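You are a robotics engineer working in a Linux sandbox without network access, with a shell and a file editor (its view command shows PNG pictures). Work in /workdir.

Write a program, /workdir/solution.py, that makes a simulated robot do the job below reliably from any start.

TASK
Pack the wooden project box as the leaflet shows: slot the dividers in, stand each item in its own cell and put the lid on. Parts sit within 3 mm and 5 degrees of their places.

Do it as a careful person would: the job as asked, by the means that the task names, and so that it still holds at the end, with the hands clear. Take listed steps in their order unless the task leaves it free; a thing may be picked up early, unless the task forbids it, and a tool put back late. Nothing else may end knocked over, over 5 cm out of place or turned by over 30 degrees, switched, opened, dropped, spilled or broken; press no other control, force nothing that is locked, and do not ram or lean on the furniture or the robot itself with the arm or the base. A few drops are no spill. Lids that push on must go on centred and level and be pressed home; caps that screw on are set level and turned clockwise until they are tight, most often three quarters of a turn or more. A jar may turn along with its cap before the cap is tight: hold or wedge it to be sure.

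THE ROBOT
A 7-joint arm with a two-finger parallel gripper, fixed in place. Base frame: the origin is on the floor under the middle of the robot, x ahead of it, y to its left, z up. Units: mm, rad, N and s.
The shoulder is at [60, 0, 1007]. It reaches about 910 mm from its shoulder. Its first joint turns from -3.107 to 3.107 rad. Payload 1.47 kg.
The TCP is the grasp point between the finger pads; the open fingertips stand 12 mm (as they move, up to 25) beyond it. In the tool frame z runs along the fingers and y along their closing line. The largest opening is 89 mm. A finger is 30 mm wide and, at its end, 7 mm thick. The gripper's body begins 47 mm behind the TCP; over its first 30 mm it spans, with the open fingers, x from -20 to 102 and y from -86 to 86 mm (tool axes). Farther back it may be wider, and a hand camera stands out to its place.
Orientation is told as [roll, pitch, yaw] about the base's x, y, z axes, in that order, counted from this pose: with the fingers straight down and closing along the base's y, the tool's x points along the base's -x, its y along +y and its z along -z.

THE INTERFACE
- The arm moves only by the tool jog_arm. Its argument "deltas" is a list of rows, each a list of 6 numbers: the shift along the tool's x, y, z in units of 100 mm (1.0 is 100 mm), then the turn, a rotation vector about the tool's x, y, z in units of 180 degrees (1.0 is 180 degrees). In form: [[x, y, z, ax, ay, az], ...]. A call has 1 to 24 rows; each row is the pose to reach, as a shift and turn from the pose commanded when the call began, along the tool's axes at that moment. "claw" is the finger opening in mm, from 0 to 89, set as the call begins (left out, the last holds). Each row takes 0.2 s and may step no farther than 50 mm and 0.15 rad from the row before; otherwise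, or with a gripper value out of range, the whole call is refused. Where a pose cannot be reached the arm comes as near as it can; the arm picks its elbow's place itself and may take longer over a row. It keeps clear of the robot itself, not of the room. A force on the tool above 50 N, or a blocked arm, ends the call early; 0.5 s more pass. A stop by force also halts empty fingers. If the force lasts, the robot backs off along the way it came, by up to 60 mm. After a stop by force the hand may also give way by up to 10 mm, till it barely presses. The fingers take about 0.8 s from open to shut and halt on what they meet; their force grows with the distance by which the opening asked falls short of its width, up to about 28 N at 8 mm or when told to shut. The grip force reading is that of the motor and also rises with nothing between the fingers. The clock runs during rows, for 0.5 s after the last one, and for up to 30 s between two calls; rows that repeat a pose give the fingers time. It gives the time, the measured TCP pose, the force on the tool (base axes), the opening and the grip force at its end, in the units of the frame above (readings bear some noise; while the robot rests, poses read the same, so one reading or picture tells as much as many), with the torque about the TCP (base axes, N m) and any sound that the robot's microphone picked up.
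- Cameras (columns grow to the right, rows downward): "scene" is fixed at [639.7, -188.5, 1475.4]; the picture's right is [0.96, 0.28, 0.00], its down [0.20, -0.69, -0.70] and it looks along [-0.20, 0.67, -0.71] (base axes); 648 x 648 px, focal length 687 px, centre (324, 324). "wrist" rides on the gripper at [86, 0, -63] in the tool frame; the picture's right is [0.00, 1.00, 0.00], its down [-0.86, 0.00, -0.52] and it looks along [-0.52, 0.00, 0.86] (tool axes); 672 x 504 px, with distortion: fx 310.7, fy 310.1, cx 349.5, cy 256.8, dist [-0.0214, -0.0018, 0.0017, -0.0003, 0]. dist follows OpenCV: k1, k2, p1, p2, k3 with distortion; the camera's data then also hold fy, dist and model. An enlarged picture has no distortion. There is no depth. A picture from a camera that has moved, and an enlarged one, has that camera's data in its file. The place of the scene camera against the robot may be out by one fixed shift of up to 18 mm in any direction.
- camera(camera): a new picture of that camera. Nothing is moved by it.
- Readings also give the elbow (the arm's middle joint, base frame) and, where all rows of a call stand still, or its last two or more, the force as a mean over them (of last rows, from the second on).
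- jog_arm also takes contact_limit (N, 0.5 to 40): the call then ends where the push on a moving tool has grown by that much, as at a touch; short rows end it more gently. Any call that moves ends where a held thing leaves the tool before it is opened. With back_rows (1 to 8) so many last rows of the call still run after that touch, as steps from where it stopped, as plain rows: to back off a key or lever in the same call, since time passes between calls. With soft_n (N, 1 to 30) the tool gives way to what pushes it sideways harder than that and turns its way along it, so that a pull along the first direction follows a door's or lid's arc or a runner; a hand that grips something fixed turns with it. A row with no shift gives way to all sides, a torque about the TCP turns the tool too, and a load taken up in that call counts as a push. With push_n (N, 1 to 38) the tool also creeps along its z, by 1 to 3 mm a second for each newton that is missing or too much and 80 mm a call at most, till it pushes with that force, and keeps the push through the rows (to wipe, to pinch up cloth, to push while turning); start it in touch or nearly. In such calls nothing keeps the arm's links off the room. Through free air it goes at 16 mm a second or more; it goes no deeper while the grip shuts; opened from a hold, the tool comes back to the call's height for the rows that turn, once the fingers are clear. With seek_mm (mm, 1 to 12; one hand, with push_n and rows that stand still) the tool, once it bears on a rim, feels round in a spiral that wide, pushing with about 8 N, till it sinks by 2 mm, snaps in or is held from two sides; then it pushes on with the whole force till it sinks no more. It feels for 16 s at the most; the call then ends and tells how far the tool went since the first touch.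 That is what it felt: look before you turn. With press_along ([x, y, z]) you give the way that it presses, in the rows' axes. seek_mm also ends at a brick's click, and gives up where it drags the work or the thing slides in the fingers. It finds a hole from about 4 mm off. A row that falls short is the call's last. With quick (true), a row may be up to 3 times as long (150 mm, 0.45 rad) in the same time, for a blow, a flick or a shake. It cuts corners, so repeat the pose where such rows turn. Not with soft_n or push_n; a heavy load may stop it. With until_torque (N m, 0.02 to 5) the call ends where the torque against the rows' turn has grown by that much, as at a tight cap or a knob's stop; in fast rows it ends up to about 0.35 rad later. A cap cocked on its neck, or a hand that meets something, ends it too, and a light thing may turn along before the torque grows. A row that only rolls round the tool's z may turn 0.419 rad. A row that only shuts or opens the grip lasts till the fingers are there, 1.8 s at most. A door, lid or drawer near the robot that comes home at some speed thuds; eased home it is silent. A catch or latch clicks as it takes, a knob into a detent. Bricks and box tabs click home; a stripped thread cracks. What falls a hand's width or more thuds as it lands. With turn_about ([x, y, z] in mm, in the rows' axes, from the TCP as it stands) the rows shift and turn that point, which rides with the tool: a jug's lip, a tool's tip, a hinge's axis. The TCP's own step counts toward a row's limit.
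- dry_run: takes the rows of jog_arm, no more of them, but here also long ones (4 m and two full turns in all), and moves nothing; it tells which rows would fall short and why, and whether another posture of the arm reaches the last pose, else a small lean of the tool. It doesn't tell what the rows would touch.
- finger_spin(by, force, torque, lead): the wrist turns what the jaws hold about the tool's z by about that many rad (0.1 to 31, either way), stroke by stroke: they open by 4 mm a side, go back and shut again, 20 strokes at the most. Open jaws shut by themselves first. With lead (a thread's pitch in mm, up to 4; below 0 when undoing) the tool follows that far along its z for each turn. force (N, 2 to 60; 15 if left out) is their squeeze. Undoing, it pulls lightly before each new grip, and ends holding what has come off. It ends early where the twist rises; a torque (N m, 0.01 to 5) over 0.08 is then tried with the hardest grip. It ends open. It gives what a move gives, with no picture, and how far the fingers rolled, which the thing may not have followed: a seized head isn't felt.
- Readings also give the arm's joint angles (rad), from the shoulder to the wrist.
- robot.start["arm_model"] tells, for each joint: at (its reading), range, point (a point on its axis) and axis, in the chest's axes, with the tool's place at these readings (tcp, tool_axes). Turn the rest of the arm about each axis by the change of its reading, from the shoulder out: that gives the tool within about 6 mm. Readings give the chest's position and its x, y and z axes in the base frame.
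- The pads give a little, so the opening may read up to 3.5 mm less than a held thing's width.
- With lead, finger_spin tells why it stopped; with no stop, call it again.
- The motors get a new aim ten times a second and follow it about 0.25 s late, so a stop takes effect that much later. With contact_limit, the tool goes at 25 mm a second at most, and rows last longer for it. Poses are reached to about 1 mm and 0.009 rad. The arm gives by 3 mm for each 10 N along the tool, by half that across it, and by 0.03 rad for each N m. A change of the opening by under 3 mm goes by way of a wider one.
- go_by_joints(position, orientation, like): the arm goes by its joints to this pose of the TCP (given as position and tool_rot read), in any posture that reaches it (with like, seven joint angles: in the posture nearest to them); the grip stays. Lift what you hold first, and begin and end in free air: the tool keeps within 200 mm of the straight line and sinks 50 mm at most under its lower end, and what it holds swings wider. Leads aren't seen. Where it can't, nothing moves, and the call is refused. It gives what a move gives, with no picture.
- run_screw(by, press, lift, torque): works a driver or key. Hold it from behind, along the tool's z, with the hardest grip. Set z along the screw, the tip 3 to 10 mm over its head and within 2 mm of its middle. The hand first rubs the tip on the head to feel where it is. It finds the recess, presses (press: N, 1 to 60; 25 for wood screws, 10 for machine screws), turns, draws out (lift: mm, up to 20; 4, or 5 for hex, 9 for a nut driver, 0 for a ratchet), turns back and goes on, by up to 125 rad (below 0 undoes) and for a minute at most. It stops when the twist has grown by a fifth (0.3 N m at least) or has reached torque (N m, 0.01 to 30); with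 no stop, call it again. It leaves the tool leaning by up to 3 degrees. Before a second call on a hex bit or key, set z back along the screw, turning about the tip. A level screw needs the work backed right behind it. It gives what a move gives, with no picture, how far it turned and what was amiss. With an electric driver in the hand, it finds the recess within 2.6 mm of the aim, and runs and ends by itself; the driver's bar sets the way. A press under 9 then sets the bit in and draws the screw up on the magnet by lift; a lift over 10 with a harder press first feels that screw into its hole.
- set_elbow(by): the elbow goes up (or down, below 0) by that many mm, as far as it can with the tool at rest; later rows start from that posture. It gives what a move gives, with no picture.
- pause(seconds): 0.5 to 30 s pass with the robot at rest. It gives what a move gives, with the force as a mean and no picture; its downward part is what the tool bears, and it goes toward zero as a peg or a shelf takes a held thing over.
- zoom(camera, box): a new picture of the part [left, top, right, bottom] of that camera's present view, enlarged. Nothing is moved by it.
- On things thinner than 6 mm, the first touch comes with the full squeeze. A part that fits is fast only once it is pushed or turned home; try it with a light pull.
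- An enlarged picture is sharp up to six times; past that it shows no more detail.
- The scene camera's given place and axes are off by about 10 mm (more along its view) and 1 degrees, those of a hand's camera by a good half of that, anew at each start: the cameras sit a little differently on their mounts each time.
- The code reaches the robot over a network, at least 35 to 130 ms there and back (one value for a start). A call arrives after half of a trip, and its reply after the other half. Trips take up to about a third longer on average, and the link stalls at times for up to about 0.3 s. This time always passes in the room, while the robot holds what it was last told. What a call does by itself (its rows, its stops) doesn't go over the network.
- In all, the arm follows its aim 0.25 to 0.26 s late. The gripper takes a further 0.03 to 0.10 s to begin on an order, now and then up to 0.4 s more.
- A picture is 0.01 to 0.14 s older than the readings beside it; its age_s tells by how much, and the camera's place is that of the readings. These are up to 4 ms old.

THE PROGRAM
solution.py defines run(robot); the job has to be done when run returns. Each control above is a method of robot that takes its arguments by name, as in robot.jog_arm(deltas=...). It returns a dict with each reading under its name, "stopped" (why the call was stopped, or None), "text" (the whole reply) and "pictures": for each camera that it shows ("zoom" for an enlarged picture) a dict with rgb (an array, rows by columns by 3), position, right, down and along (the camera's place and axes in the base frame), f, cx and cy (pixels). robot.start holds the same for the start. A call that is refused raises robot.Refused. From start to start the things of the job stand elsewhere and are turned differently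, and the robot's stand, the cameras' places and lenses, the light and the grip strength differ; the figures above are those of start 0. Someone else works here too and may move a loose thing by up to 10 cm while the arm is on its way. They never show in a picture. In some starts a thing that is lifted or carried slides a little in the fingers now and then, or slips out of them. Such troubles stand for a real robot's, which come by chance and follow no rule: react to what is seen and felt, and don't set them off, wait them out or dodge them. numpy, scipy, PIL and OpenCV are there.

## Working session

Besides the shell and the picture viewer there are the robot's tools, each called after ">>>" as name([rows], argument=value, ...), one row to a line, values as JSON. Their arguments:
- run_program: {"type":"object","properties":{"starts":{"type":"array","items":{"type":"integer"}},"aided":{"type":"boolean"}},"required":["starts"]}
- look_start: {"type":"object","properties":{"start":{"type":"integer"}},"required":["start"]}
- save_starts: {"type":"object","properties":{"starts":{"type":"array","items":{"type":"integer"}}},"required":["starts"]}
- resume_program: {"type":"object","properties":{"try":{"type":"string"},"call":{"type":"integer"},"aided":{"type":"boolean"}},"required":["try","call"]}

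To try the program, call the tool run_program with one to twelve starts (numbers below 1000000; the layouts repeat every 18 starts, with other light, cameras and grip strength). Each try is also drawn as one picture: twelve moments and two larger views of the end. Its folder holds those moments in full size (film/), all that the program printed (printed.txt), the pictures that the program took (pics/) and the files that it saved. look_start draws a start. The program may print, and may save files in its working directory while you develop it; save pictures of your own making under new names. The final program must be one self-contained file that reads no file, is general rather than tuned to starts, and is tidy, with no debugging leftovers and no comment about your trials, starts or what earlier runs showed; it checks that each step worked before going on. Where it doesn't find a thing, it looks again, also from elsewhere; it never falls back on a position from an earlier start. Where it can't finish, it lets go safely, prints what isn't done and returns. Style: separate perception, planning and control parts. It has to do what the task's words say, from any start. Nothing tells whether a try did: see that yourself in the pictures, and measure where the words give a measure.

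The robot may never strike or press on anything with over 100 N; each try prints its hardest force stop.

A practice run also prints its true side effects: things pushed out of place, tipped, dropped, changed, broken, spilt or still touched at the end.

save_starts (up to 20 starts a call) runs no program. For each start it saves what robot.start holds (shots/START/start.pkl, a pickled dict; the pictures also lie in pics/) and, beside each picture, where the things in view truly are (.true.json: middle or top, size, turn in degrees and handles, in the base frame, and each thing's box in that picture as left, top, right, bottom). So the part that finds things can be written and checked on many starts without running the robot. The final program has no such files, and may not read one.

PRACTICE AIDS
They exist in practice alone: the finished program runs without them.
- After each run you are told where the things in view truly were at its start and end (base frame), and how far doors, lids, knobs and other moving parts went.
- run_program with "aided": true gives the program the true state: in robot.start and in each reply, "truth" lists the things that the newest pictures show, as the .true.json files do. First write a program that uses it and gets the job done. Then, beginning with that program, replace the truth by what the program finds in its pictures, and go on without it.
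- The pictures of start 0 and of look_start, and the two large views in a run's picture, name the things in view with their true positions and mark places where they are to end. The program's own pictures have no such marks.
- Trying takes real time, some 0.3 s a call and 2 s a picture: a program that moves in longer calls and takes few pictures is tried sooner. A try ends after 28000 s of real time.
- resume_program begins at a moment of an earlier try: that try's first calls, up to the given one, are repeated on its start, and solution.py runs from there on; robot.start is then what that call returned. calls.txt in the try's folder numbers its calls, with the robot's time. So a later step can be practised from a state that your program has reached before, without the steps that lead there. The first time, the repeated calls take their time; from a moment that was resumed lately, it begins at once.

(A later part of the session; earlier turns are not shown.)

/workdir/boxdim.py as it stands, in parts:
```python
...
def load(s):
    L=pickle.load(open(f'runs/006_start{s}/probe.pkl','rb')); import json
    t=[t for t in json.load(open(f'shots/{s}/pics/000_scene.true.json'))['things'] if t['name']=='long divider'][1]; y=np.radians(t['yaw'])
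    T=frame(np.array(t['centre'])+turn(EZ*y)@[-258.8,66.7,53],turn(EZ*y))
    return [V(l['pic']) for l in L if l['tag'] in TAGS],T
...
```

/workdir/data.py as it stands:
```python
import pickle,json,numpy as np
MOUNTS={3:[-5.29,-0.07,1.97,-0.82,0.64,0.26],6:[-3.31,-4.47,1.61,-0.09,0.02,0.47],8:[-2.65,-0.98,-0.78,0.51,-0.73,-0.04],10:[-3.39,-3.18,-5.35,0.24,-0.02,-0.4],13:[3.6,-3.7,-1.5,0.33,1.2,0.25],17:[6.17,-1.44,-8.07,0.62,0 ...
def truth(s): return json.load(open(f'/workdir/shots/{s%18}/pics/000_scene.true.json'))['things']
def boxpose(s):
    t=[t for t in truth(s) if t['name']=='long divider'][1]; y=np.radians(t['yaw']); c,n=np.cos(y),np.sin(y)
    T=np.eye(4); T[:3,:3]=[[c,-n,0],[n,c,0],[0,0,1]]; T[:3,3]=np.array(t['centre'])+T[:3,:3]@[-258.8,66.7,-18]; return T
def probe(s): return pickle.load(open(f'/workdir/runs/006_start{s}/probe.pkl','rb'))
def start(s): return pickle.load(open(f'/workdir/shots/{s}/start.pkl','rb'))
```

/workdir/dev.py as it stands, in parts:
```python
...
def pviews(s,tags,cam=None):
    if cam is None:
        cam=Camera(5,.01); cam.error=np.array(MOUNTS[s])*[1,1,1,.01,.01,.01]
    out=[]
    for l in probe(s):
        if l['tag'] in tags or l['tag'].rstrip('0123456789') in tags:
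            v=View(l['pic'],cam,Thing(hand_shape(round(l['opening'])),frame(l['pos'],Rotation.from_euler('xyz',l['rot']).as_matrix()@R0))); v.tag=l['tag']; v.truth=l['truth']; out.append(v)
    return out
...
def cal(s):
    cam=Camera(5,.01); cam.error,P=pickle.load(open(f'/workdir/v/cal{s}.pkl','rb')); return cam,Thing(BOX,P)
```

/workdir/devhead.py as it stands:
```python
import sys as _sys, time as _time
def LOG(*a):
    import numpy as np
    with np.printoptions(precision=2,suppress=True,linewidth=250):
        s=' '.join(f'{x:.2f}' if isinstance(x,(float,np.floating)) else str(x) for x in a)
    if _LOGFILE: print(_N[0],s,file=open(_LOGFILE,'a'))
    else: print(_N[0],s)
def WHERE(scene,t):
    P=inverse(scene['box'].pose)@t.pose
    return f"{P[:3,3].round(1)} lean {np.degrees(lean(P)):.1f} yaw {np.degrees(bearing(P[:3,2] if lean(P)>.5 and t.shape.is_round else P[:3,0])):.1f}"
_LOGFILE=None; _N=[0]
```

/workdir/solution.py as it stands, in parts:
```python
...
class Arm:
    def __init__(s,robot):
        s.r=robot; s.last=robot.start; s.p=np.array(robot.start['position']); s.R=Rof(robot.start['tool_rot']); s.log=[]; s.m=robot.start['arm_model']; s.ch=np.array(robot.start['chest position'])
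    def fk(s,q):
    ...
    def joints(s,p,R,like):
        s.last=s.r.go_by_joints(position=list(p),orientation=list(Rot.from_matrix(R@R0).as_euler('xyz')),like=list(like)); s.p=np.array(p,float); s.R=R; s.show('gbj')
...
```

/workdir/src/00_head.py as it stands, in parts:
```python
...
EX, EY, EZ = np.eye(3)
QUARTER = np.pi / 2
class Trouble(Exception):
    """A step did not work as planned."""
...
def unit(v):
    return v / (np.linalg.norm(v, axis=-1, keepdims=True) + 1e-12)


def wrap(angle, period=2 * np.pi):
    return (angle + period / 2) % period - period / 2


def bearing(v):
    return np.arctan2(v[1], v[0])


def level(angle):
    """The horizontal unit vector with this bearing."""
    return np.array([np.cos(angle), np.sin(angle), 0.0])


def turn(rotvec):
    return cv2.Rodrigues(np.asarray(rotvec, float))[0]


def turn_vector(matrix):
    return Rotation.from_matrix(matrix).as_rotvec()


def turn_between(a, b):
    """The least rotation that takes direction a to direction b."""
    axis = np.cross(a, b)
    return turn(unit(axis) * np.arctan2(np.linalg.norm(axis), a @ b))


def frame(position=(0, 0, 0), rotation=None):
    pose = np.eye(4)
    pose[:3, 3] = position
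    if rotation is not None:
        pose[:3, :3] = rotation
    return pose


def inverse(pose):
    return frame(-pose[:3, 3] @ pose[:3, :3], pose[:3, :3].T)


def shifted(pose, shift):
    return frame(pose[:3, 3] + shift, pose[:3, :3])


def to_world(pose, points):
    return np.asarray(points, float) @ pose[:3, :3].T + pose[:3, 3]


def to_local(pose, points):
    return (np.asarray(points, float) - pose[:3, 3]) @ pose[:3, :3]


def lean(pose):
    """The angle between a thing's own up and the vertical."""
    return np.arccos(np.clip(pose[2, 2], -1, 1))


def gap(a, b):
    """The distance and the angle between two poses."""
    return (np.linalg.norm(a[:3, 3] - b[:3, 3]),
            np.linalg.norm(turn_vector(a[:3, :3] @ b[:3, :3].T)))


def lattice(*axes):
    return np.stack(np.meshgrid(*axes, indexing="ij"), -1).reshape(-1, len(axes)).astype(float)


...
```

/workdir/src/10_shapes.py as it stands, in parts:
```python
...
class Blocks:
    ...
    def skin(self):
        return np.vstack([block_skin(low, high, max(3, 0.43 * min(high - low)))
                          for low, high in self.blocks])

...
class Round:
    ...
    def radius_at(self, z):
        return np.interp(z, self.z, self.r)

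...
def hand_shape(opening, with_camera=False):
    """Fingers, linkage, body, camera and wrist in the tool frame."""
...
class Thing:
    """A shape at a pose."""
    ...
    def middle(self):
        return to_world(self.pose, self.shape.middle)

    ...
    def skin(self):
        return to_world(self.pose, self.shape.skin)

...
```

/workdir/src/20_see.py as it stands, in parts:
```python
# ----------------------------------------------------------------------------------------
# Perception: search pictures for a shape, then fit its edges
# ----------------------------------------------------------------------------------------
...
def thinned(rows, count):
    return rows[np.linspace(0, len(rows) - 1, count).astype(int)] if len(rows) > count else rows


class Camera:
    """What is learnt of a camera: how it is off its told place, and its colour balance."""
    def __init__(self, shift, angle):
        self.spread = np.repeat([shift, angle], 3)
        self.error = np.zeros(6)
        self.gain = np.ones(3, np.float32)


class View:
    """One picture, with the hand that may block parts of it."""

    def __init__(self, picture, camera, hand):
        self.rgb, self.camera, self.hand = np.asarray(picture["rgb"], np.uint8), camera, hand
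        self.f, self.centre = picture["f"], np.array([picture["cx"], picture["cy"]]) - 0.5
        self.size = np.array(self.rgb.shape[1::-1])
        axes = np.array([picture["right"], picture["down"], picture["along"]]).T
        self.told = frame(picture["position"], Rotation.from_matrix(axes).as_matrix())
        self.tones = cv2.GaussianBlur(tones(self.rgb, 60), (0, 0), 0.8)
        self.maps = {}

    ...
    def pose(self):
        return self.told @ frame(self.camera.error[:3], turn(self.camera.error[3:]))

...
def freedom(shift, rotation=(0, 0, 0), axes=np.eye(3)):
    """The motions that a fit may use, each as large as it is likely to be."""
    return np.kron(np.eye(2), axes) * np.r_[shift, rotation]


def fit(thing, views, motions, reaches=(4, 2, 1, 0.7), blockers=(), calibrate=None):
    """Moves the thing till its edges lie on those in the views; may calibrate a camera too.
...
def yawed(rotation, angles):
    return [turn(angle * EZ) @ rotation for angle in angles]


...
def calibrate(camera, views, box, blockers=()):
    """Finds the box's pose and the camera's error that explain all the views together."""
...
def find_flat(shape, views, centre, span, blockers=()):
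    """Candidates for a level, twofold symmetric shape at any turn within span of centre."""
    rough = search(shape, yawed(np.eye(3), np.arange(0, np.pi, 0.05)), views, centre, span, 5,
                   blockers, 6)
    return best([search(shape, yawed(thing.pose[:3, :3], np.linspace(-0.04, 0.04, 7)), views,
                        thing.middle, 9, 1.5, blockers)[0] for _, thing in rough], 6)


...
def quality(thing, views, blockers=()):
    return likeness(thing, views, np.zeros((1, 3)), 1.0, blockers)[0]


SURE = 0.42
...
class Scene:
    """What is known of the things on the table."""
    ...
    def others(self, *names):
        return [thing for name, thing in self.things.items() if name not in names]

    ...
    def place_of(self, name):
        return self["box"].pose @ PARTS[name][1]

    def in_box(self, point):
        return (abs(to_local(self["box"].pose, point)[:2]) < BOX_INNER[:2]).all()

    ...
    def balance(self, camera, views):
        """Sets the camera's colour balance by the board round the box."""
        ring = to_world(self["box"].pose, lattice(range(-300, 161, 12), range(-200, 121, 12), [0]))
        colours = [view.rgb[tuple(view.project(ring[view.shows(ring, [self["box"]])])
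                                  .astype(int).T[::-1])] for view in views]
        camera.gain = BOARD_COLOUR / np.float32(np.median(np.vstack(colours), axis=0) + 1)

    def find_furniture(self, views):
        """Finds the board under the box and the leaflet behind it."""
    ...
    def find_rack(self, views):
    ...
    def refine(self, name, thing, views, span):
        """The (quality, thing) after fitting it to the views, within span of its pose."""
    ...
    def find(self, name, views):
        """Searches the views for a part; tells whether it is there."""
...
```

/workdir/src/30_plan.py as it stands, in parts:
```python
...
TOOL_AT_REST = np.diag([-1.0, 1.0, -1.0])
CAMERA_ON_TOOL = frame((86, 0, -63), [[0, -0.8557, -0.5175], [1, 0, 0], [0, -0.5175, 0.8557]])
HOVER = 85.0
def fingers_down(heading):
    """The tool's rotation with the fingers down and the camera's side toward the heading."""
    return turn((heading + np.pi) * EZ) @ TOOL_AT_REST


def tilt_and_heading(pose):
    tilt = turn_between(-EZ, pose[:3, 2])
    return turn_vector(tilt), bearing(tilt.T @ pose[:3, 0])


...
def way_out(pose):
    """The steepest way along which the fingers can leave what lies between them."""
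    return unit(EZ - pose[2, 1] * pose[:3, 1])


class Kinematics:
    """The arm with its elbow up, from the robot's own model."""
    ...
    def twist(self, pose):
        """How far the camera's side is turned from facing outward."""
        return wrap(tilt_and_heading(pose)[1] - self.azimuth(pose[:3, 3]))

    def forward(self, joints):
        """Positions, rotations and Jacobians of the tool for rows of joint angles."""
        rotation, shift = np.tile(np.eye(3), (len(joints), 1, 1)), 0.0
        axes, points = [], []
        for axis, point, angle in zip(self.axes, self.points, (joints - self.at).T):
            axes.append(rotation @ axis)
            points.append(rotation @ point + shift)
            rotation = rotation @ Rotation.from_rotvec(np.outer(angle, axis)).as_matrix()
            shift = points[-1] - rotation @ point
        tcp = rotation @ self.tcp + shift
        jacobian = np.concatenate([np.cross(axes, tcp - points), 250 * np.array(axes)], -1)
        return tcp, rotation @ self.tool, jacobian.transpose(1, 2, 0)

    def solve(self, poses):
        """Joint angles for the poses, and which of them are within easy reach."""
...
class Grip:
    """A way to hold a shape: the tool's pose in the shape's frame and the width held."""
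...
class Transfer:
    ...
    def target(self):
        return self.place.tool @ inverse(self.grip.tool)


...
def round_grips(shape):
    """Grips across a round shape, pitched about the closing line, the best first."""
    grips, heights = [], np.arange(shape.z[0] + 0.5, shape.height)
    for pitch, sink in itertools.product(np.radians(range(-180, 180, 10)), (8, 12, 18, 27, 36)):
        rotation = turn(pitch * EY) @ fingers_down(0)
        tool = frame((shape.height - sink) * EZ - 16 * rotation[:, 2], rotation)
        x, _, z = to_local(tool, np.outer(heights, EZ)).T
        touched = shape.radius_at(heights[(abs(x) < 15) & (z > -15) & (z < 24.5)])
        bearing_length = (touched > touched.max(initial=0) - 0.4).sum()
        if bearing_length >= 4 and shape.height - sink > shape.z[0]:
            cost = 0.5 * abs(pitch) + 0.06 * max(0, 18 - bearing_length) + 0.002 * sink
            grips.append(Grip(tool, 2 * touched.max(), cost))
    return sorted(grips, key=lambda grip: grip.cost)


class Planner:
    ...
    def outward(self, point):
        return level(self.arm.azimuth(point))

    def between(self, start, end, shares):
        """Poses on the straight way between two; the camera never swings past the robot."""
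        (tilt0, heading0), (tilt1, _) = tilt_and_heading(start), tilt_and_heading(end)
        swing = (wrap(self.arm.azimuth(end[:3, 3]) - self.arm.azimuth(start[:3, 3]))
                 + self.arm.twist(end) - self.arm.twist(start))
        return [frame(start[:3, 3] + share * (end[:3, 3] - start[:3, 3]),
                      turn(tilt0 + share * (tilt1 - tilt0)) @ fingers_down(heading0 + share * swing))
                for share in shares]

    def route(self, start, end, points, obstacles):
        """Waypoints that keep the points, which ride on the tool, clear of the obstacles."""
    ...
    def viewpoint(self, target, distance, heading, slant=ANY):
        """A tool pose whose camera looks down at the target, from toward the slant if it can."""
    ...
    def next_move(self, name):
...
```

```bash
cd /workdir && python3 - <<'E'
p='src/30_plan.py'; s=open(p).read()
a=s.index('    for pitch, sink in itertools'); b=s.index('    return sorted(grips')
s=s[:a]+'''    for pitch, sink, depth in itertools.product(np.radians(range(-180, 180, 10)),
                                                (8, 12, 18, 27, 36), (9, 4)):
        rotation = turn(pitch * EY) @ fingers_down(0)
        tool = frame((shape.height - sink) * EZ - (25 - depth) * rotation[:, 2], rotation)
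        x, _, z = to_local(tool, np.outer(heights, EZ)).T
        touched = shape.radius_at(heights[(abs(x) < 15) & (z > -15) & (z < 24.5)])
        contact = (touched > touched.max(initial=0) - 0.4).sum()
        if contact >= 4 and (depth == 9 or abs(np.sin(pitch)) > 0.6):
            cost = 0.5 * abs(pitch) + 0.06 * max(0, 18 - contact) + 0.12 * (9 - depth) + sink / 500
            grips.append(Grip(tool, 2 * touched.max(), cost))
'''+s[b:]
open(p,'w').write(s)
E
cat >> dev.py <<'E'
def world(s):
    W=Scene(); sh=dict(box=BOX,board=BOARD,table=TABLE,leaflet=LEAFLET,rack=EMPTY_RACK); sh.update({n:p[0] for n,p in PARTS.items()})
    W.things={n:Thing(sh[n],P) for n,P in pickle.load(open(f'/workdir/v/world{s}.pkl','rb')).items()}; return W
def dry(W,P,quiet=True):
    for n in PARTS:
        for k in range(4):
            t=time.time()
            try: m=P.next_move(n)
            except Trouble: print(n,'NO MOVE',time.time()-t); W.things[n]=Thing(W[n].shape,W.place_of(n)); break
            W.things[n]=Thing(W[n].shape,m.target); d=lambda s:f"tilt {np.degrees(np.arccos(-s.tool[2,2].clip(-1,1))):.0f} roll {np.degrees(s.tool[2,1]):.0f} tw {np.degrees(P.arm.twist(s.tool)):.0f} op {s.opening:.0f} c {s.cost:.2f}"
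            done=W.in_box(m.target[:3,3])
            if not(quiet and done and n!='lid'): print(f"  {n:16} w {m.grip.width:.0f} g {m.grip.cost:.2f} | {d(m.pick)} | {d(m.place)} | {WHERE(W,W[n])} {time.time()-t:.1f}s")
            if done: break
E
cat > k.py <<'E'
from dev import *
for s in map(int,sys.argv[1:]):
    cam,b=cal(s); V=pviews(s,['over','items'],cam); W=Scene(); W.things['box']=b; t=time.time()
    if s!=6:
      W.balance(cam,V); W.find_furniture(V); W.find_rack(V)
      for n in PARTS:
        if 'divider' not in n: W.find(n,V)
      pickle.dump({n:t.pose for n,t in W.things.items()},open(f'v/world{s}.pkl','wb'))
    print('start',s); W=world(s); dry(W,Planner(Kinematics(start(s)),W))
E
export OMP_NUM_THREADS=1; (python3 k.py 6 3 8 > v/o1 &  python3 k.py 10 17 13 > v/o2; wait); cat v/o1 v/o2 | grep -v "find.*lean 0.0"
```

```text
start 6
  black bottle     w 32 g 0.25 | tilt 20 roll -0 tw -4 op 50 c 0.18 | tilt 20 roll -0 tw 28 op 42 c 0.20 | [-206.9 -152.2    0. ] lean 0.0 yaw 145.0 0.8s
  purple spool     w 34 g 1.63 | tilt 27 roll 20 tw 62 op 45 c 1.69 | tilt 19 roll -0 tw 91 op 44 c 0.37 | [-157.1  -81.6   17.9] lean 91.0 yaw -157.8 3.1s
  purple spool     w 34 g 0.55 | tilt 31 roll 0 tw 88 op 52 c 1.15 | tilt 60 roll -0 tw -53 op 44 c 1.71 | [-206.9 -152.2    0. ] lean 0.0 yaw 65.0 3.7s
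  lid              w 23 g 0.52 | tilt 10 roll -0 tw 4 op 41 c 0.05 | tilt 10 roll -0 tw -18 op 33 c 0.05 | [ 0.   0.  65.2] lean 0.0 yaw -0.0 0.3s
0 find orange bottle 0.71 [-418.6 -114.2    7.7] lean 92.2 yaw 178.8
start 3
  orange bottle    w 32 g 1.20 | tilt 32 roll 0 tw 54 op 50 c 0.71 | tilt 60 roll -0 tw -54 op 42 c 1.72 | [-327.  -20.    0.] lean 0.0 yaw 55.0 2.8s
  lid              w 23 g 0.52 | tilt 10 roll -0 tw -19 op 41 c 0.05 | tilt 10 roll -0 tw 62 op 33 c 0.14 | [ 0.   0.  65.2] lean 0.0 yaw 0.0 0.3s
start 8
  lid              w 23 g 0.70 | tilt 30 roll -0 tw -7 op 41 c 0.41 | tilt 30 roll -0 tw -25 op 33 c 0.43 | [ 0.   0.  65.2] lean 0.0 yaw -0.0 0.7s
0 find black bottle 0.65 [-425.3 -206.8    6.2] lean 93.0 yaw -178.6
start 10
  black bottle     w 32 g 0.86 | tilt 3 roll -0 tw 32 op 50 c 0.21 | tilt 0 roll -0 tw -91 op 42 c 0.21 | [-219.8  -60.3   16.1] lean 90.0 yaw 33.1 2.0s
  black bottle     w 32 g 0.84 | tilt 0 roll -0 tw 90 op 50 c 0.20 | tilt 0 roll -0 tw -0 op 42 c 0.01 | [  12.4 -123.9   16.1] lean 90.0 yaw -73.3 7.1s
  black bottle     w 32 g 0.84 | tilt 0 roll -0 tw -0 op 50 c 0.01 | tilt 0 roll -0 tw 0 op 42 c 0.01 | [-211.2  -19.5   16.1] lean 90.0 yaw -56.9 2.8s
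  black bottle     w 32 g 0.84 | tilt 0 roll -0 tw 0 op 50 c 0.01 | tilt 0 roll -0 tw 0 op 42 c 0.01 | [-211.2  -19.5   16.1] lean 90.0 yaw -56.9 3.0s
  edge slicker     w 18 g 0.46 | tilt 30 roll -0 tw -1 op 36 c 0.41 | tilt 30 roll -0 tw -24 op 28 c 0.43 | [-303.1  -92.2    0. ] lean 0.0 yaw 109.9 0.7s
  beeswax stick    w 32 g 0.20 | tilt 20 roll -0 tw 1 op 50 c 0.18 | tilt 20 roll -0 tw 2 op 42 c 0.18 | [-315.1 -152.2   -0. ] lean 0.0 yaw 139.9 1.0s
  leather stamp    w 18 g 0.97 | tilt 20 roll -0 tw 5 op 36 c 0.18 | tilt 20 roll -0 tw 2 op 28 c 0.18 | [-315.1 -152.2    0. ] lean 0.0 yaw 139.9 1.1s
  lid              w 23 g 0.44 | tilt 0 roll 0 tw 12 op 41 c 0.00 | tilt 0 roll 0 tw -14 op 33 c 0.01 | [ 0.   0.  65.2] lean 0.0 yaw 0.0 0.2s
0 find beeswax stick 0.74 [-408.8 -140.4    4.9] lean 89.0 yaw -179.3
start 17
  beeswax stick    w 32 g 0.80 | tilt 1 roll 0 tw 40 op 50 c 0.11 | tilt 0 roll -0 tw -88 op 42 c 0.20 | [-323.8 -146.2   16. ] lean 90.0 yaw 40.7 3.3s
  beeswax stick    w 32 g 1.07 | tilt 40 roll 0 tw -88 op 50 c 1.22 | tilt 50 roll -0 tw -38 op 42 c 1.18 | [-266.9  -20.3    0. ] lean 0.0 yaw 85.0 5.0s
  lid              w 23 g 0.52 | tilt 10 roll -0 tw -45 op 41 c 0.09 | tilt 10 roll -0 tw 37 op 33 c 0.08 | [ 0.   0.  65.2] lean 0.0 yaw 0.0 0.4s
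start 13
  purple spool     w 34 g 0.21 | tilt 20 roll -0 tw 2 op 52 c 0.18 | tilt 20 roll -0 tw -1 op 44 c 0.18 | [-195.1    3.7    0. ] lean 0.0 yaw 115.0 1.0s
  lid              w 23 g 0.44 | tilt 0 roll 0 tw 23 op 41 c 0.01 | tilt 0 roll 0 tw -8 op 33 c 0.00 | [ 0.   0.  65.2] lean 0.0 yaw -0.0 0.2s
```

```bash
cd /workdir && cat > src/40_arm.py <<'E'

# ----------------------------------------------------------------------------------------
# Control: the arm and its cameras
# ----------------------------------------------------------------------------------------

class Dropped(Trouble):
    """The fingers have lost what they held."""


class Arm:
    """Moves the tool, and keeps track of the pose last commanded and the pose measured."""

    def __init__(self, robot):
        self.robot = robot
        self.cameras = {"wrist": Camera(5, 0.01), "scene": Camera(18, 0.02)}
        self.held_width = None
        self.note(robot.start)
        self.aim = self.pose

    def note(self, reply):
        rotation = Rotation.from_euler("xyz", reply["tool_rot"]).as_matrix() @ TOOL_AT_REST
        self.pose = frame(reply["position"], rotation)
        self.opening, self.joints = reply["opening"], np.array(reply["joint angles"])
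        self.force = np.array(reply.get("mean force", reply["force"]))

    def follow(self, poses, **options):
        """Runs through the poses, one to a row; tells whether it got to the last."""
        for first in range(0, len(poses), 24):
            part = poses[first:first + 24]
            steps = [inverse(self.aim) @ pose for pose in part]
            rows = [np.r_[step[:3, 3] / 100, turn_vector(step[:3, :3]) / np.pi].tolist()
                    for step in steps]
            reply = self.robot.jog_arm(deltas=rows, **options)
            self.note(reply)
            options.pop("claw", None)
            cut_short = bool(reply["stopped"]) or "out of reach" in reply["text"]
            self.aim = self.nearest([self.aim] + part) if cut_short else part[-1]
            if cut_short and gap(self.aim, self.pose)[0] > 2:
                self.aim = self.pose
            LOG("   jog", reply["time_s"], len(rows), options, self.pose[:3, 3].round(1), "err", (self.pose - self.aim)[:3, 3].round(1), (1000 * turn_vector(self.pose[:3, :3] @ self.aim[:3, :3].T)).round(), "F", self.force, reply["torque"], "w", self.opening, reply["grasp_force"], "q", self.joints[2:6].round(1), reply["stopped"] or "", reply["text"].split("chest axes")[1].partition("\n")[2].replace("\n", " ")[:0 if reply["stopped"] else 200], reply.get("sound", ""))  #D
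            if cut_short:
                return False
        return True

    def nearest(self, poses):
        """The pose on the way through the poses that is nearest to the measured one."""
        way = [pose for a, b in zip(poses, poses[1:]) for pose in straight(a, b, 0.2, 0.004)]
        return min([poses[0]] + way, key=lambda pose: np.linalg.norm(
            (pose - self.pose)[:3] * (40, 40, 40, 1)))

    def glide(self, goal, **options):
        """A straight move through free air that starts and ends softly."""
        distance, angle = gap(self.aim, goal)
        return self.follow([blend(self.aim, goal, share) for share in eased(distance, angle)],
                           **options)

    def feel(self, goal, limit, step=4.5):
        """A straight move that ends at a touch; tells whether it got there without one."""
        return self.follow(straight(self.aim, goal, step), contact_limit=limit)

    def settle(self, goal, tolerance=0.6, tries=4):
        """Corrects the aim till the measured pose is at the goal, as the joints allow."""
        for _ in range(tries):
            shift = goal[:3, 3] - self.pose[:3, 3]
            twist = turn_vector(goal[:3, :3] @ self.pose[:3, :3].T)
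            twist *= abs(twist) > 0.0055
            if np.linalg.norm(shift * (1, 1, 0.5)) < tolerance and not twist.any():
                break
            self.glide(frame(self.aim[:3, 3] + 0.7 * shift, turn(0.7 * twist) @ self.aim[:3, :3]))

    def fingers(self, opening):
        self.follow([self.aim] * 3, claw=float(np.clip(opening, 0, 89)))

    def go_by_joints(self, pose, like):
        angles = Rotation.from_matrix(pose[:3, :3] @ TOOL_AT_REST).as_euler("xyz")
        reply = self.robot.go_by_joints(position=pose[:3, 3].tolist(),
                                        orientation=angles.tolist(), like=like.tolist())
        self.note(reply)
        self.aim = self.pose if reply["stopped"] else pose

    def view(self, camera, picture):
        return View(picture, self.cameras[camera], Thing(hand_shape(round(self.opening)), self.pose))

    def picture(self, camera, points=None):
        """A picture without distortion, enlarged to the points if any are given."""
        lens = self.robot.start["pictures"][camera]
        size = np.array(np.shape(lens["rgb"])[1::-1])
        low, high = np.zeros(2), size
        if points is not None:
            pose = self.pose @ CAMERA_ON_TOOL if camera == "wrist" else self.view(camera, lens).told
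            local = to_local(pose @ self.cameras[camera].offset, points)
            pixels = local[:, :2] / np.maximum(local[:, 2:], 1) * lens["f"] + (lens["cx"], lens["cy"])
            pixels = np.clip(pixels, 0, size)
            half = size / 2 * np.clip((np.ptp(pixels, axis=0) / size).max(), 0.2, 1)
            centre = np.clip((pixels.min(0) + pixels.max(0)) / 2, half, size - half)
            low, high = centre - half, centre + half
        reply = self.robot.zoom(camera=camera, box=[int(round(v)) for v in (*low, *high)])
        return self.view(camera, reply["pictures"]["zoom"])

E
python3 - <<'E'
p='/workdir/src/00_head.py'; s=open(p).read()
s=s.replace('''def lattice(''','''def blend(a, b, share):
    twist = turn_vector(b[:3, :3] @ a[:3, :3].T)
    return frame(a[:3, 3] + share * (b - a)[:3, 3], turn(share * twist) @ a[:3, :3])


def straight(a, b, step, angle_step=0.03):
    """Evenly spaced poses from a, which is left out, to b."""
    distance, angle = gap(a, b)
    count = int(np.ceil(max(distance / step, angle / angle_step, 1)))
    return [blend(a, b, share) for share in np.linspace(0, 1, count + 1)[1:]]


def eased(distance, angle):
    """Shares of a move, one to a row, that start and end softly within the rows' limits."""
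    count = int(np.ceil(max(distance / 26, angle / 0.08, np.sqrt(distance / 1.5), 1)))
    return (1 - np.cos(np.linspace(0, np.pi, count + 1)[1:])) / 2


def lattice(''')
open(p,'w').write(s)
p='/workdir/src/20_see.py'; s=open(p).read()
s=s.replace('''        self.gain = np.ones(3, np.float32)
''','''        self.gain = np.ones(3, np.float32)

    @property
    def offset(self):
        return frame(self.error[:3], turn(self.error[3:]))
''').replace("return self.told @ frame(self.camera.error[:3], turn(self.camera.error[3:]))","return self.told @ self.camera.offset")
open(p,'w').write(s)
E
cat > src/50_job.py <<'E'

# ----------------------------------------------------------------------------------------
# Control: the steps of the job
# ----------------------------------------------------------------------------------------

BENCH_HEIGHTS = (750, 710, 790)


def surroundings(thing, margin):
    """Points that frame a thing with a margin."""
    return (thinned(thing.skin, 60)[:, None] + margin * np.r_[np.eye(3), -np.eye(3)]).reshape(-1, 3)


class Packer:
    def __init__(self, robot):
        self.arm, self.scene = Arm(robot), Scene()
        self.plan = Planner(Kinematics(robot.start), self.scene)
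        self.held, self.hold = None, None
        self.done = []

    # ---- moving about

    def travel(self, goal, opening=None):
        """Goes to the goal, clear of everything known, with whatever the hand holds."""
        arm = self.arm
        points = np.vstack([hand_shape(round(width), True).skin[::2]
                            for width in (arm.opening, opening or arm.opening)])
        if self.held:
            points = np.vstack([points, to_world(self.hold, PARTS[self.held][0].skin)])
        poses, start = [], arm.aim
        for stop in self.plan.route(start, goal, points, self.scene.others(self.held)):
            if sum(gap(start, stop)) > 1e-3:
                poses += self.plan.between(start, stop, eased(*self.plan.extent(start, stop)))
            start = stop
        options = {} if opening is None else {"claw": float(opening)}
        arrived = arm.follow(poses + [goal], **options)
        self.check_hold()
        if not arrived:
            raise Trouble("the arm was stopped on its way")

    def check_hold(self):
        if self.held and self.arm.opening < self.arm.held_width:
            self.held = None
            raise Dropped("it slipped out of the fingers")

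    def unfold(self, toward):
        """Brings the arm high over the table's edge with its elbow up."""
        kinematics = self.plan.arm
        azimuth = kinematics.azimuth(toward)
        pose = frame(kinematics.shoulder + 430 * level(azimuth) + 95 * EZ, fingers_down(azimuth))
        if self.scene.things:
            self.travel(pose)
        self.arm.go_by_joints(pose, kinematics.solve([pose])[0][0])

    def look(self, target, distance, heading, slant=ANY, framing=None):
        """A list with the view of the target from there, or empty if the arm can't get there."""
        pose = self.plan.viewpoint(target, distance, heading, slant)
        if pose is None:
            return []
        self.travel(pose, 89)
        return [self.arm.picture("wrist", framing)]

    # ---- finding things

    def spot_box(self):
        """The box's rough pose, from the fixed camera."""
        view = self.arm.picture("scene")
        eye, along = view.eye, view.pose[:3, 2]
        for height in BENCH_HEIGHTS:
            centre = eye + along * (height + BOX.middle[2] - eye[2]) / along[2]
            score, box = find_flat(BOX, [view], centre, 400)[0]
            if score > 0.55:
                if box.pose[:3, 1] @ self.plan.outward(box.middle) < 0:
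                    box.pose = box.pose @ frame(rotation=turn(np.pi * EZ))
                return box
        raise Trouble("the box was not found")

    def overview(self):
        """Views that cover the board."""
        box, views = self.scene["box"].pose, []
        for x, y in ((290, 70), (260, -110), (0, -110), (-290, -130), (-290, 30)):
            views += self.look(to_world(box, (x, y, 0)), 390, bearing(box[:, 1]))
        return views

    def survey(self):
        """Finds the box, calibrates the cameras on it and finds all the other things."""
        arm, scene = self.arm, self.scene
        box = self.spot_box()
        self.unfold(box.middle)
        scene.things["box"] = box
        wide = self.overview()
        _, box = find_flat(BOX, wide[len(wide) // 2:][:1], box.middle, 90)[0]
        scene.things["box"], _ = calibrate(arm.cameras["wrist"], wide, box)
        scene.balance(arm.cameras["wrist"], wide)
        scene.find_furniture(wide)
        box, close = scene["box"], []
        for turned, distance, slant in ((1, 250, 0.55), (1, 230, 0), (0, 220, 0), (0, 270, 0.4),
                                        (-1, 230, 0), (-1, 250, 0.55)):
            heading = bearing(box.pose[:, 1]) + turned * QUARTER
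            close += self.look(box.middle + 15 * EZ, distance, heading, slant * level(heading),
                               surroundings(box, 15))
        scene.things["box"], share = calibrate(arm.cameras["wrist"], wide + close, box)
        LOG("box", scene["box"].pose[:3, 3], np.degrees(bearing(scene["box"].pose[:, 0])), share, arm.cameras["wrist"].error * [1, 1, 1, 100, 100, 100])  #D
        if share < 0.6:
            raise Trouble("the box could not be measured")
        scene.find_furniture(wide)
        scene.find_rack(wide)
        for name in PARTS:
            if name not in scene.things:
                scene.find(name, wide)

    def inspect(self, name):
        """Measures a part anew from two sides; tells whether it is where it was thought to be."""
        thing, views = self.scene[name], []
        azimuth = self.plan.arm.azimuth(thing.middle)
        if thing.shape in (LONG, SHORT):
            azimuth += wrap(bearing(thing.pose[:, 1]) - azimuth, np.pi)
            stations = ((QUARTER, 0.35 * level(azimuth)), (-QUARTER, -0.35 * level(azimuth)))
        else:
            stations = [(side, 0.45 * level(azimuth + 1.6 * side)) for side in (1, -1)]
        for side, slant in stations:
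            views += self.look(thing.middle, 160 + 0.8 * thing.shape.radius, azimuth + side, slant,
                               surroundings(thing, 22))
        return self.confirm(name, views)

    def confirm(self, name, views):
        score, thing = self.scene.refine(name, self.scene[name], views, 12) if views else (0, None)
        LOG("confirm", name, score, thing and WHERE(self.scene, thing))  #D
        if score > SURE:
            self.scene.things[name] = thing
        return score > SURE

    def seek(self, name):
        """Looks over the whole board for a part that is not where it was."""
        self.scene.things.pop(name, None)
        if not self.scene.find(name, self.overview()):
            raise Trouble("it was not found")

    # ---- handling things

    def pick(self, name):
        """Takes a part up for its next move, and returns that move."""
        arm, scene = self.arm, self.scene
        if name not in scene.things:
            self.seek(name)
        standing = scene[name].shape.is_round and lean(scene[name].pose) < 0.02
        if not standing and not self.inspect(name):
            self.seek(name)
            raise Trouble("it had been moved")
        thing, move = scene[name], self.plan.next_move(name)
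        tool, out = move.pick.tool, way_out(move.pick.tool)
        LOG("move", name, "w", move.grip.width, "tilt", np.degrees(np.arccos(min(1, -tool[2, 2]))), np.degrees(np.arccos(min(1, -move.place.tool[2, 2]))), "cost", move.cost, "to", WHERE(scene, Thing(thing.shape, move.target)))  #D
        self.travel(shifted(tool, HOVER * out), move.pick.opening)
        if not self.confirm(name, [arm.picture("wrist", surroundings(thing, 22))]):
            self.seek(name)
            raise Trouble("it had been moved")
        drift = scene[name].middle - thing.middle
        if np.linalg.norm(drift) > 4:
            raise Trouble("it had been moved")
        if standing:
            thing, tool = scene[name], shifted(tool, drift)
        scene.things[name] = thing
        arm.glide(shifted(tool, 35 * out))
        arm.settle(shifted(tool, 35 * out), 1.0)
        if not arm.feel(shifted(arm.aim, -35 * out), 5) and gap(arm.pose, tool)[0] > 2.5:
            raise Trouble("the fingers met something")
        arm.settle(tool)
        arm.fingers(0)
        LOG("grip", name, arm.opening, move.grip.width)  #D
        if not max(move.grip.width - 6, 0.2) < arm.opening < move.grip.width + 3:
            raise Trouble("the fingers did not close on it")
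        self.held, arm.held_width = name, arm.opening / 2
        self.hold = between_pads(thing.shape, inverse(arm.pose) @ thing.pose)
        arm.glide(shifted(arm.aim, HOVER * EZ))
        self.check_hold()
        return move

    def review_hold(self):
        """Measures how the held part sits in the fingers now."""
        arm = self.arm
        thing = Thing(PARTS[self.held][0], arm.pose @ self.hold)
        views = [arm.picture("wrist", surroundings(thing, 15))]
        if not thing.shape.is_round: arm.picture("scene", np.r_[surroundings(thing, 35), surroundings(self.scene["box"], 35)])  #D
        seen, share = fit(thing, views, freedom((2, 0.3, 2), (0.005, 0.04, 0.01), arm.pose[:3, :3]))
        LOG("hold", self.held, share, quality(seen, views), to_local(arm.pose, seen.middle) - to_local(arm.pose, thing.middle), np.degrees(turn_vector(seen.pose[:3, :3] @ thing.pose[:3, :3].T) @ arm.pose[:3, :3]))  #D

    def bring_over(self, move, height):
        """Carries the held part to a height over its target; returns the tool's pose at the target."""
        wanted = move.place.tool @ self.hold
        target = move.target
        if PARTS[self.held][0].is_round:
            rotation = turn_between(wanted[:3, 2], target[:3, 2]) @ wanted[:3, :3]
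        else:
            rotation = max(yawed(target[:3, :3], (0, np.pi)), key=lambda r: r[:, 0] @ wanted[:3, 0])
        tool = frame(target[:3, 3], rotation) @ inverse(self.hold)
        self.travel(shifted(tool, height * EZ))
        self.review_hold()
        return tool

    def stand(self, move):
        """Sets the held item down at its target."""
        arm = self.arm
        tool = self.bring_over(move, HOVER)
        arm.settle(shifted(tool, HOVER * EZ), 0.9)
        clear = arm.feel(shifted(arm.aim, (5 - HOVER) * EZ), 6)
        self.check_hold()
        if clear:
            arm.settle(shifted(tool, 5 * EZ))
            arm.feel(shifted(arm.aim, -9 * EZ), 2.5, 1.3)
        LOG("stand", (arm.pose - tool)[:3, 3])  #D
        if arm.pose[2, 3] > tool[2, 3] + 4:
            raise Trouble("it met something on the way down")

    def work_home(self, move, depth, push):
        """Lowers the held part into its seat, wiggling it where it catches, and presses it home."""
        arm = self.arm
        tool = self.bring_over(move, depth + 22)
        arm.glide(shifted(tool, (depth + 4) * EZ))
        arm.settle(shifted(tool, (depth + 4) * EZ), 0.45, 6)
        home = shifted(arm.aim, (tool[2, 3] - arm.pose[2, 3]) * EZ)
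        for radius in (1.0, 1.0, 1.7, 1.7, 2.5, 3.2):
            arm.feel(shifted(home, -3 * EZ), 2.5, 1.5)
            self.check_hold()
            left = arm.pose[2, 3] - tool[2, 3]
            LOG("work", to_local(tool, arm.pose[:3, 3]), left)  #D
            if left < 1.5:
                break
            circle = [shifted(home, (left - 1.5) * EZ + radius * level(angle))
                      for angle in np.linspace(0, 2 * np.pi, 13)]
            arm.follow(circle + [shifted(home, (left - 1.5) * EZ)])
        else:
            raise Trouble("it did not go into its seat")
        arm.follow(straight(arm.aim, shifted(home, -0.3 * push * EZ), 1) * 1)
        LOG("pressed", to_local(tool, arm.pose[:3, 3]), arm.force)  #D
        arm.glide(shifted(home, -0.5 * EZ))

    def let_go(self, opening):
        arm, name = self.arm, self.held
        self.scene.things[name] = Thing(PARTS[name][0], arm.pose @ self.hold)
        self.held = None
        arm.fingers(opening)
        arm.glide(shifted(arm.aim, HOVER * way_out(arm.aim)))

    def pack(self, name):
        """Moves a part, by as many steps as it takes, into its place."""
        scene, shape = self.scene, PARTS[name][0]
        for _ in range(4):
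            move = self.pick(name)
            if shape.is_round:
                self.stand(move)
            elif shape is LID:
                self.work_home(move, LID_LIP, 15)
            else:
                self.work_home(move, BOX_RIM - BOX_FLOOR, 10)
            self.let_go(move.place.opening)
            scene.things[name] = Thing(shape, move.target)
            self.confirm(name, [self.arm.picture("wrist", surroundings(scene[name], 22))])
            if scene.in_box(move.target[:3, 3]):
                return

    def back_off(self):
        if not self.held:
            self.arm.fingers(self.arm.opening + 6)
        self.arm.glide(shifted(self.arm.aim, max(0, self.scene["box"].pose[2, 3] + 160 - self.arm.pose[2, 3]) * EZ))

    def run(self):
        self.survey()
        for name in PARTS:
            for _ in range(3):
                try:
                    if abs(self.arm.joints[2]) > 0.6:
                        self.unfold(self.scene["box"].middle)
                    self.pack(name)
                    self.done.append(name)
                    break
                except Trouble as trouble:
                    print(f"{name}: {trouble}")
                    LOG("TROUBLE", name, trouble)  #D
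                    self.back_off()
                    if self.held:
                        raise


def between_pads(shape, hold):
    """A pose in the tool frame as the closing pads leave it: centred and square to them."""
    if shape.is_round or shape is LID:
        axis = hold[:3, 2]
        squared = turn_between(axis, unit(axis * (1, 0, 1)))
    else:
        squared = turn_between(hold[:3, 1], np.sign(hold[1, 1]) * EY)
    return frame(hold[:3, 3] * (1, 0, 1), squared @ hold[:3, :3])


def run(robot):
    packer = Packer(robot)
    try:
        packer.run()
    except Trouble as trouble:
        print(trouble)
    print("Not done:", [name for name in PARTS if name not in packer.done])
E
python3 - <<'E'
p='/workdir/src/30_plan.py'; s=open(p).read()
s=s.replace('''    def between(self, start, end, shares):
        """Poses on the straight way between two; the camera never swings past the robot."""
        (tilt0, heading0), (tilt1, _) = tilt_and_heading(start), tilt_and_heading(end)
        swing = (wrap(self.arm.azimuth(end[:3, 3]) - self.arm.azimuth(start[:3, 3]))
                 + self.arm.twist(end) - self.arm.twist(start))
''','''    def swing(self, start, end):
        """The change of heading between two poses that keeps the camera from facing the robot."""
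        return (wrap(self.arm.azimuth(end[:3, 3]) - self.arm.azimuth(start[:3, 3]))
                + self.arm.twist(end) - self.arm.twist(start))

    def extent(self, start, end):
        """The length and the turn of the way between two poses."""
        tilt = np.linalg.norm(tilt_and_heading(end)[0] - tilt_and_heading(start)[0])
        return gap(start, end)[0], abs(self.swing(start, end)) + tilt

    def between(self, start, end, shares):
        """Poses at these shares of the straight way between two."""
        (tilt0, heading0), (tilt1, _) = tilt_and_heading(start), tilt_and_heading(end)
        swing = self.swing(start, end)
''')
open(p,'w').write(s)
E
cat > devtail.py <<'E'

_run = run
class _Rec:
    def __init__(s, r):
        import pickle
        s._r = r; s.start = r.start; s.Refused = r.Refused; s._f = open('rec.pkl', 'wb'); s._put('start', {}, r.start)
    def _put(s, name, kw, rep):
        import pickle
        rep = dict(rep)
        rep['pictures'] = {k: dict(p, rgb=cv2.imencode('.png', np.asarray(p['rgb']), [cv2.IMWRITE_PNG_COMPRESSION, 1])[1]) for k, p in rep.get('pictures', {}).items()}
        pickle.dump((name, kw, rep), s._f); s._f.flush()
    def __getattr__(s, name):
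        def f(**kw):
            _N[0] += 1
            rep = getattr(s._r, name)(**kw); s._put(name, kw, rep); return rep
        return f
def run(robot):
    global _LOGFILE
    _LOGFILE = 'log.txt'; t = _time.process_time()
    try: _run(_Rec(robot))
    finally: LOG('cpu', _time.process_time() - t)
E
cat > build.py <<'E'
import glob,sys
src=''.join(open(f).read() for f in sorted(glob.glob('/workdir/src/*.py')))
if sys.argv[1:]==['final']: src=''.join(l for l in src.splitlines(True) if not l.rstrip().endswith('#D'))
else: src=src+''.join(open(f).read() for f in sys.argv[1:])+'\n'+open('/workdir/devhead.py').read()+open('/workdir/devtail.py').read()
compile(src,'solution.py','exec'); open('/workdir/solution.py','w').write(src); print(len(src.splitlines()),'lines')
E
python3 build.py
```

```text
1593 lines
```

>>> run_program(starts=[8])

```text
start 8: the program ran to its end; ended at 915 s after 432 calls; force stops 0; side effects: none; picture: runs/007_start8/film.png
truly, at the start (base frame, mm): long divider middle [738.0, 9.0, 767.0], turned -45.0 degrees; long divider middle [759.0, 31.0, 767.0], turned -45.0 degrees; short divider middle [672.0, -57.0, 767.0], turned -45.0 degrees; short divider middle [694.0, -35.0, 767.0], turned -45.0 degrees; short divider middle [716.0, -13.0, 767.0], turned -45.0 degrees; small dye bottle middle [180.0, 442.0, 769.0], turned -54.0 degrees; small dye bottle middle [369.0, 516.0, 778.0], turned -153.0 degrees; small dye bottle middle [479.0, 335.0, 778.0], turned 59.0 degrees; small dye bottle middle [542.0, 139.0, 778.0], turned -97.0 degrees; waxed thread spool middle [399.0, 349.0, 777.0], turned -164.0 degrees; waxed thread spool middle [258.0, 526.0, 768.0], turned 93.0 degrees; waxed thread spool middle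 [519.0, 441.0, 777.0], turned 97.0 degrees; waxed thread spool middle [281.0, 333.0, 777.0], turned 68.0 degrees; edge slicker middle [440.0, 160.0, 778.0], turned -126.0 degrees; beeswax stick middle [472.0, 525.0, 776.0], turned -113.0 degrees; rivet tin middle [214.0, 380.0, 776.0], turned 2.0 degrees
truly, at the end (base frame, mm): long divider middle [640.0, 278.0, 772.0], turned -45.0 degrees; long divider middle [604.0, 243.0, 772.0], turned -45.0 degrees; short divider middle [672.0, -57.0, 767.0], turned -45.0 degrees; short divider middle [694.0, -35.0, 767.0], turned -45.0 degrees; short divider middle [716.0, -13.0, 767.0], turned -45.0 degrees; small dye bottle middle [641.0, 170.0, 783.0], turned -119.0 degrees; small dye bottle middle [604.0, 208.0, 783.0], turned -168.0 degrees; small dye bottle middle [568.0, 245.0, 783.0], turned 63.0 degrees; small dye bottle middle [532.0, 282.0, 783.0], turned -112.0 degrees; waxed thread spool middle [677.0, 206.0, 782.0], turned 111.0 degrees; waxed thread spool middle [641.0, 243.0, 782.0], turned 68.0 degrees; waxed thread spool middle [455.0, 470.0, 777.0], turned 61.0 degrees; waxed thread spool middle [568.0, 317.0, 782.0], turned -37.0 degrees; edge slicker middle [715.0, 241.0, 783.0], turned -101.0 degrees; beeswax stick middle [677.0, 280.0, 781.0], turned -119.0 degrees; rivet tin middle [638.0, 315.0, 781.0], turned -23.0 degrees
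short divider 1: it was not found
short divider 1: it was not found
short divider 1: it was not found
short divider 2: it was not found
short divider 2: it was not found
short divider 2: it was not found
short divider 3: it was not found
short divider 3: it was not found
short divider 3: it was not found
purple spool: the fingers did not close on it
purple spool: it had been moved
purple spool: the hand cannot get at it
Not done: ['short divider 1', 'short divider 2', 'short divider 3', 'purple spool']
```

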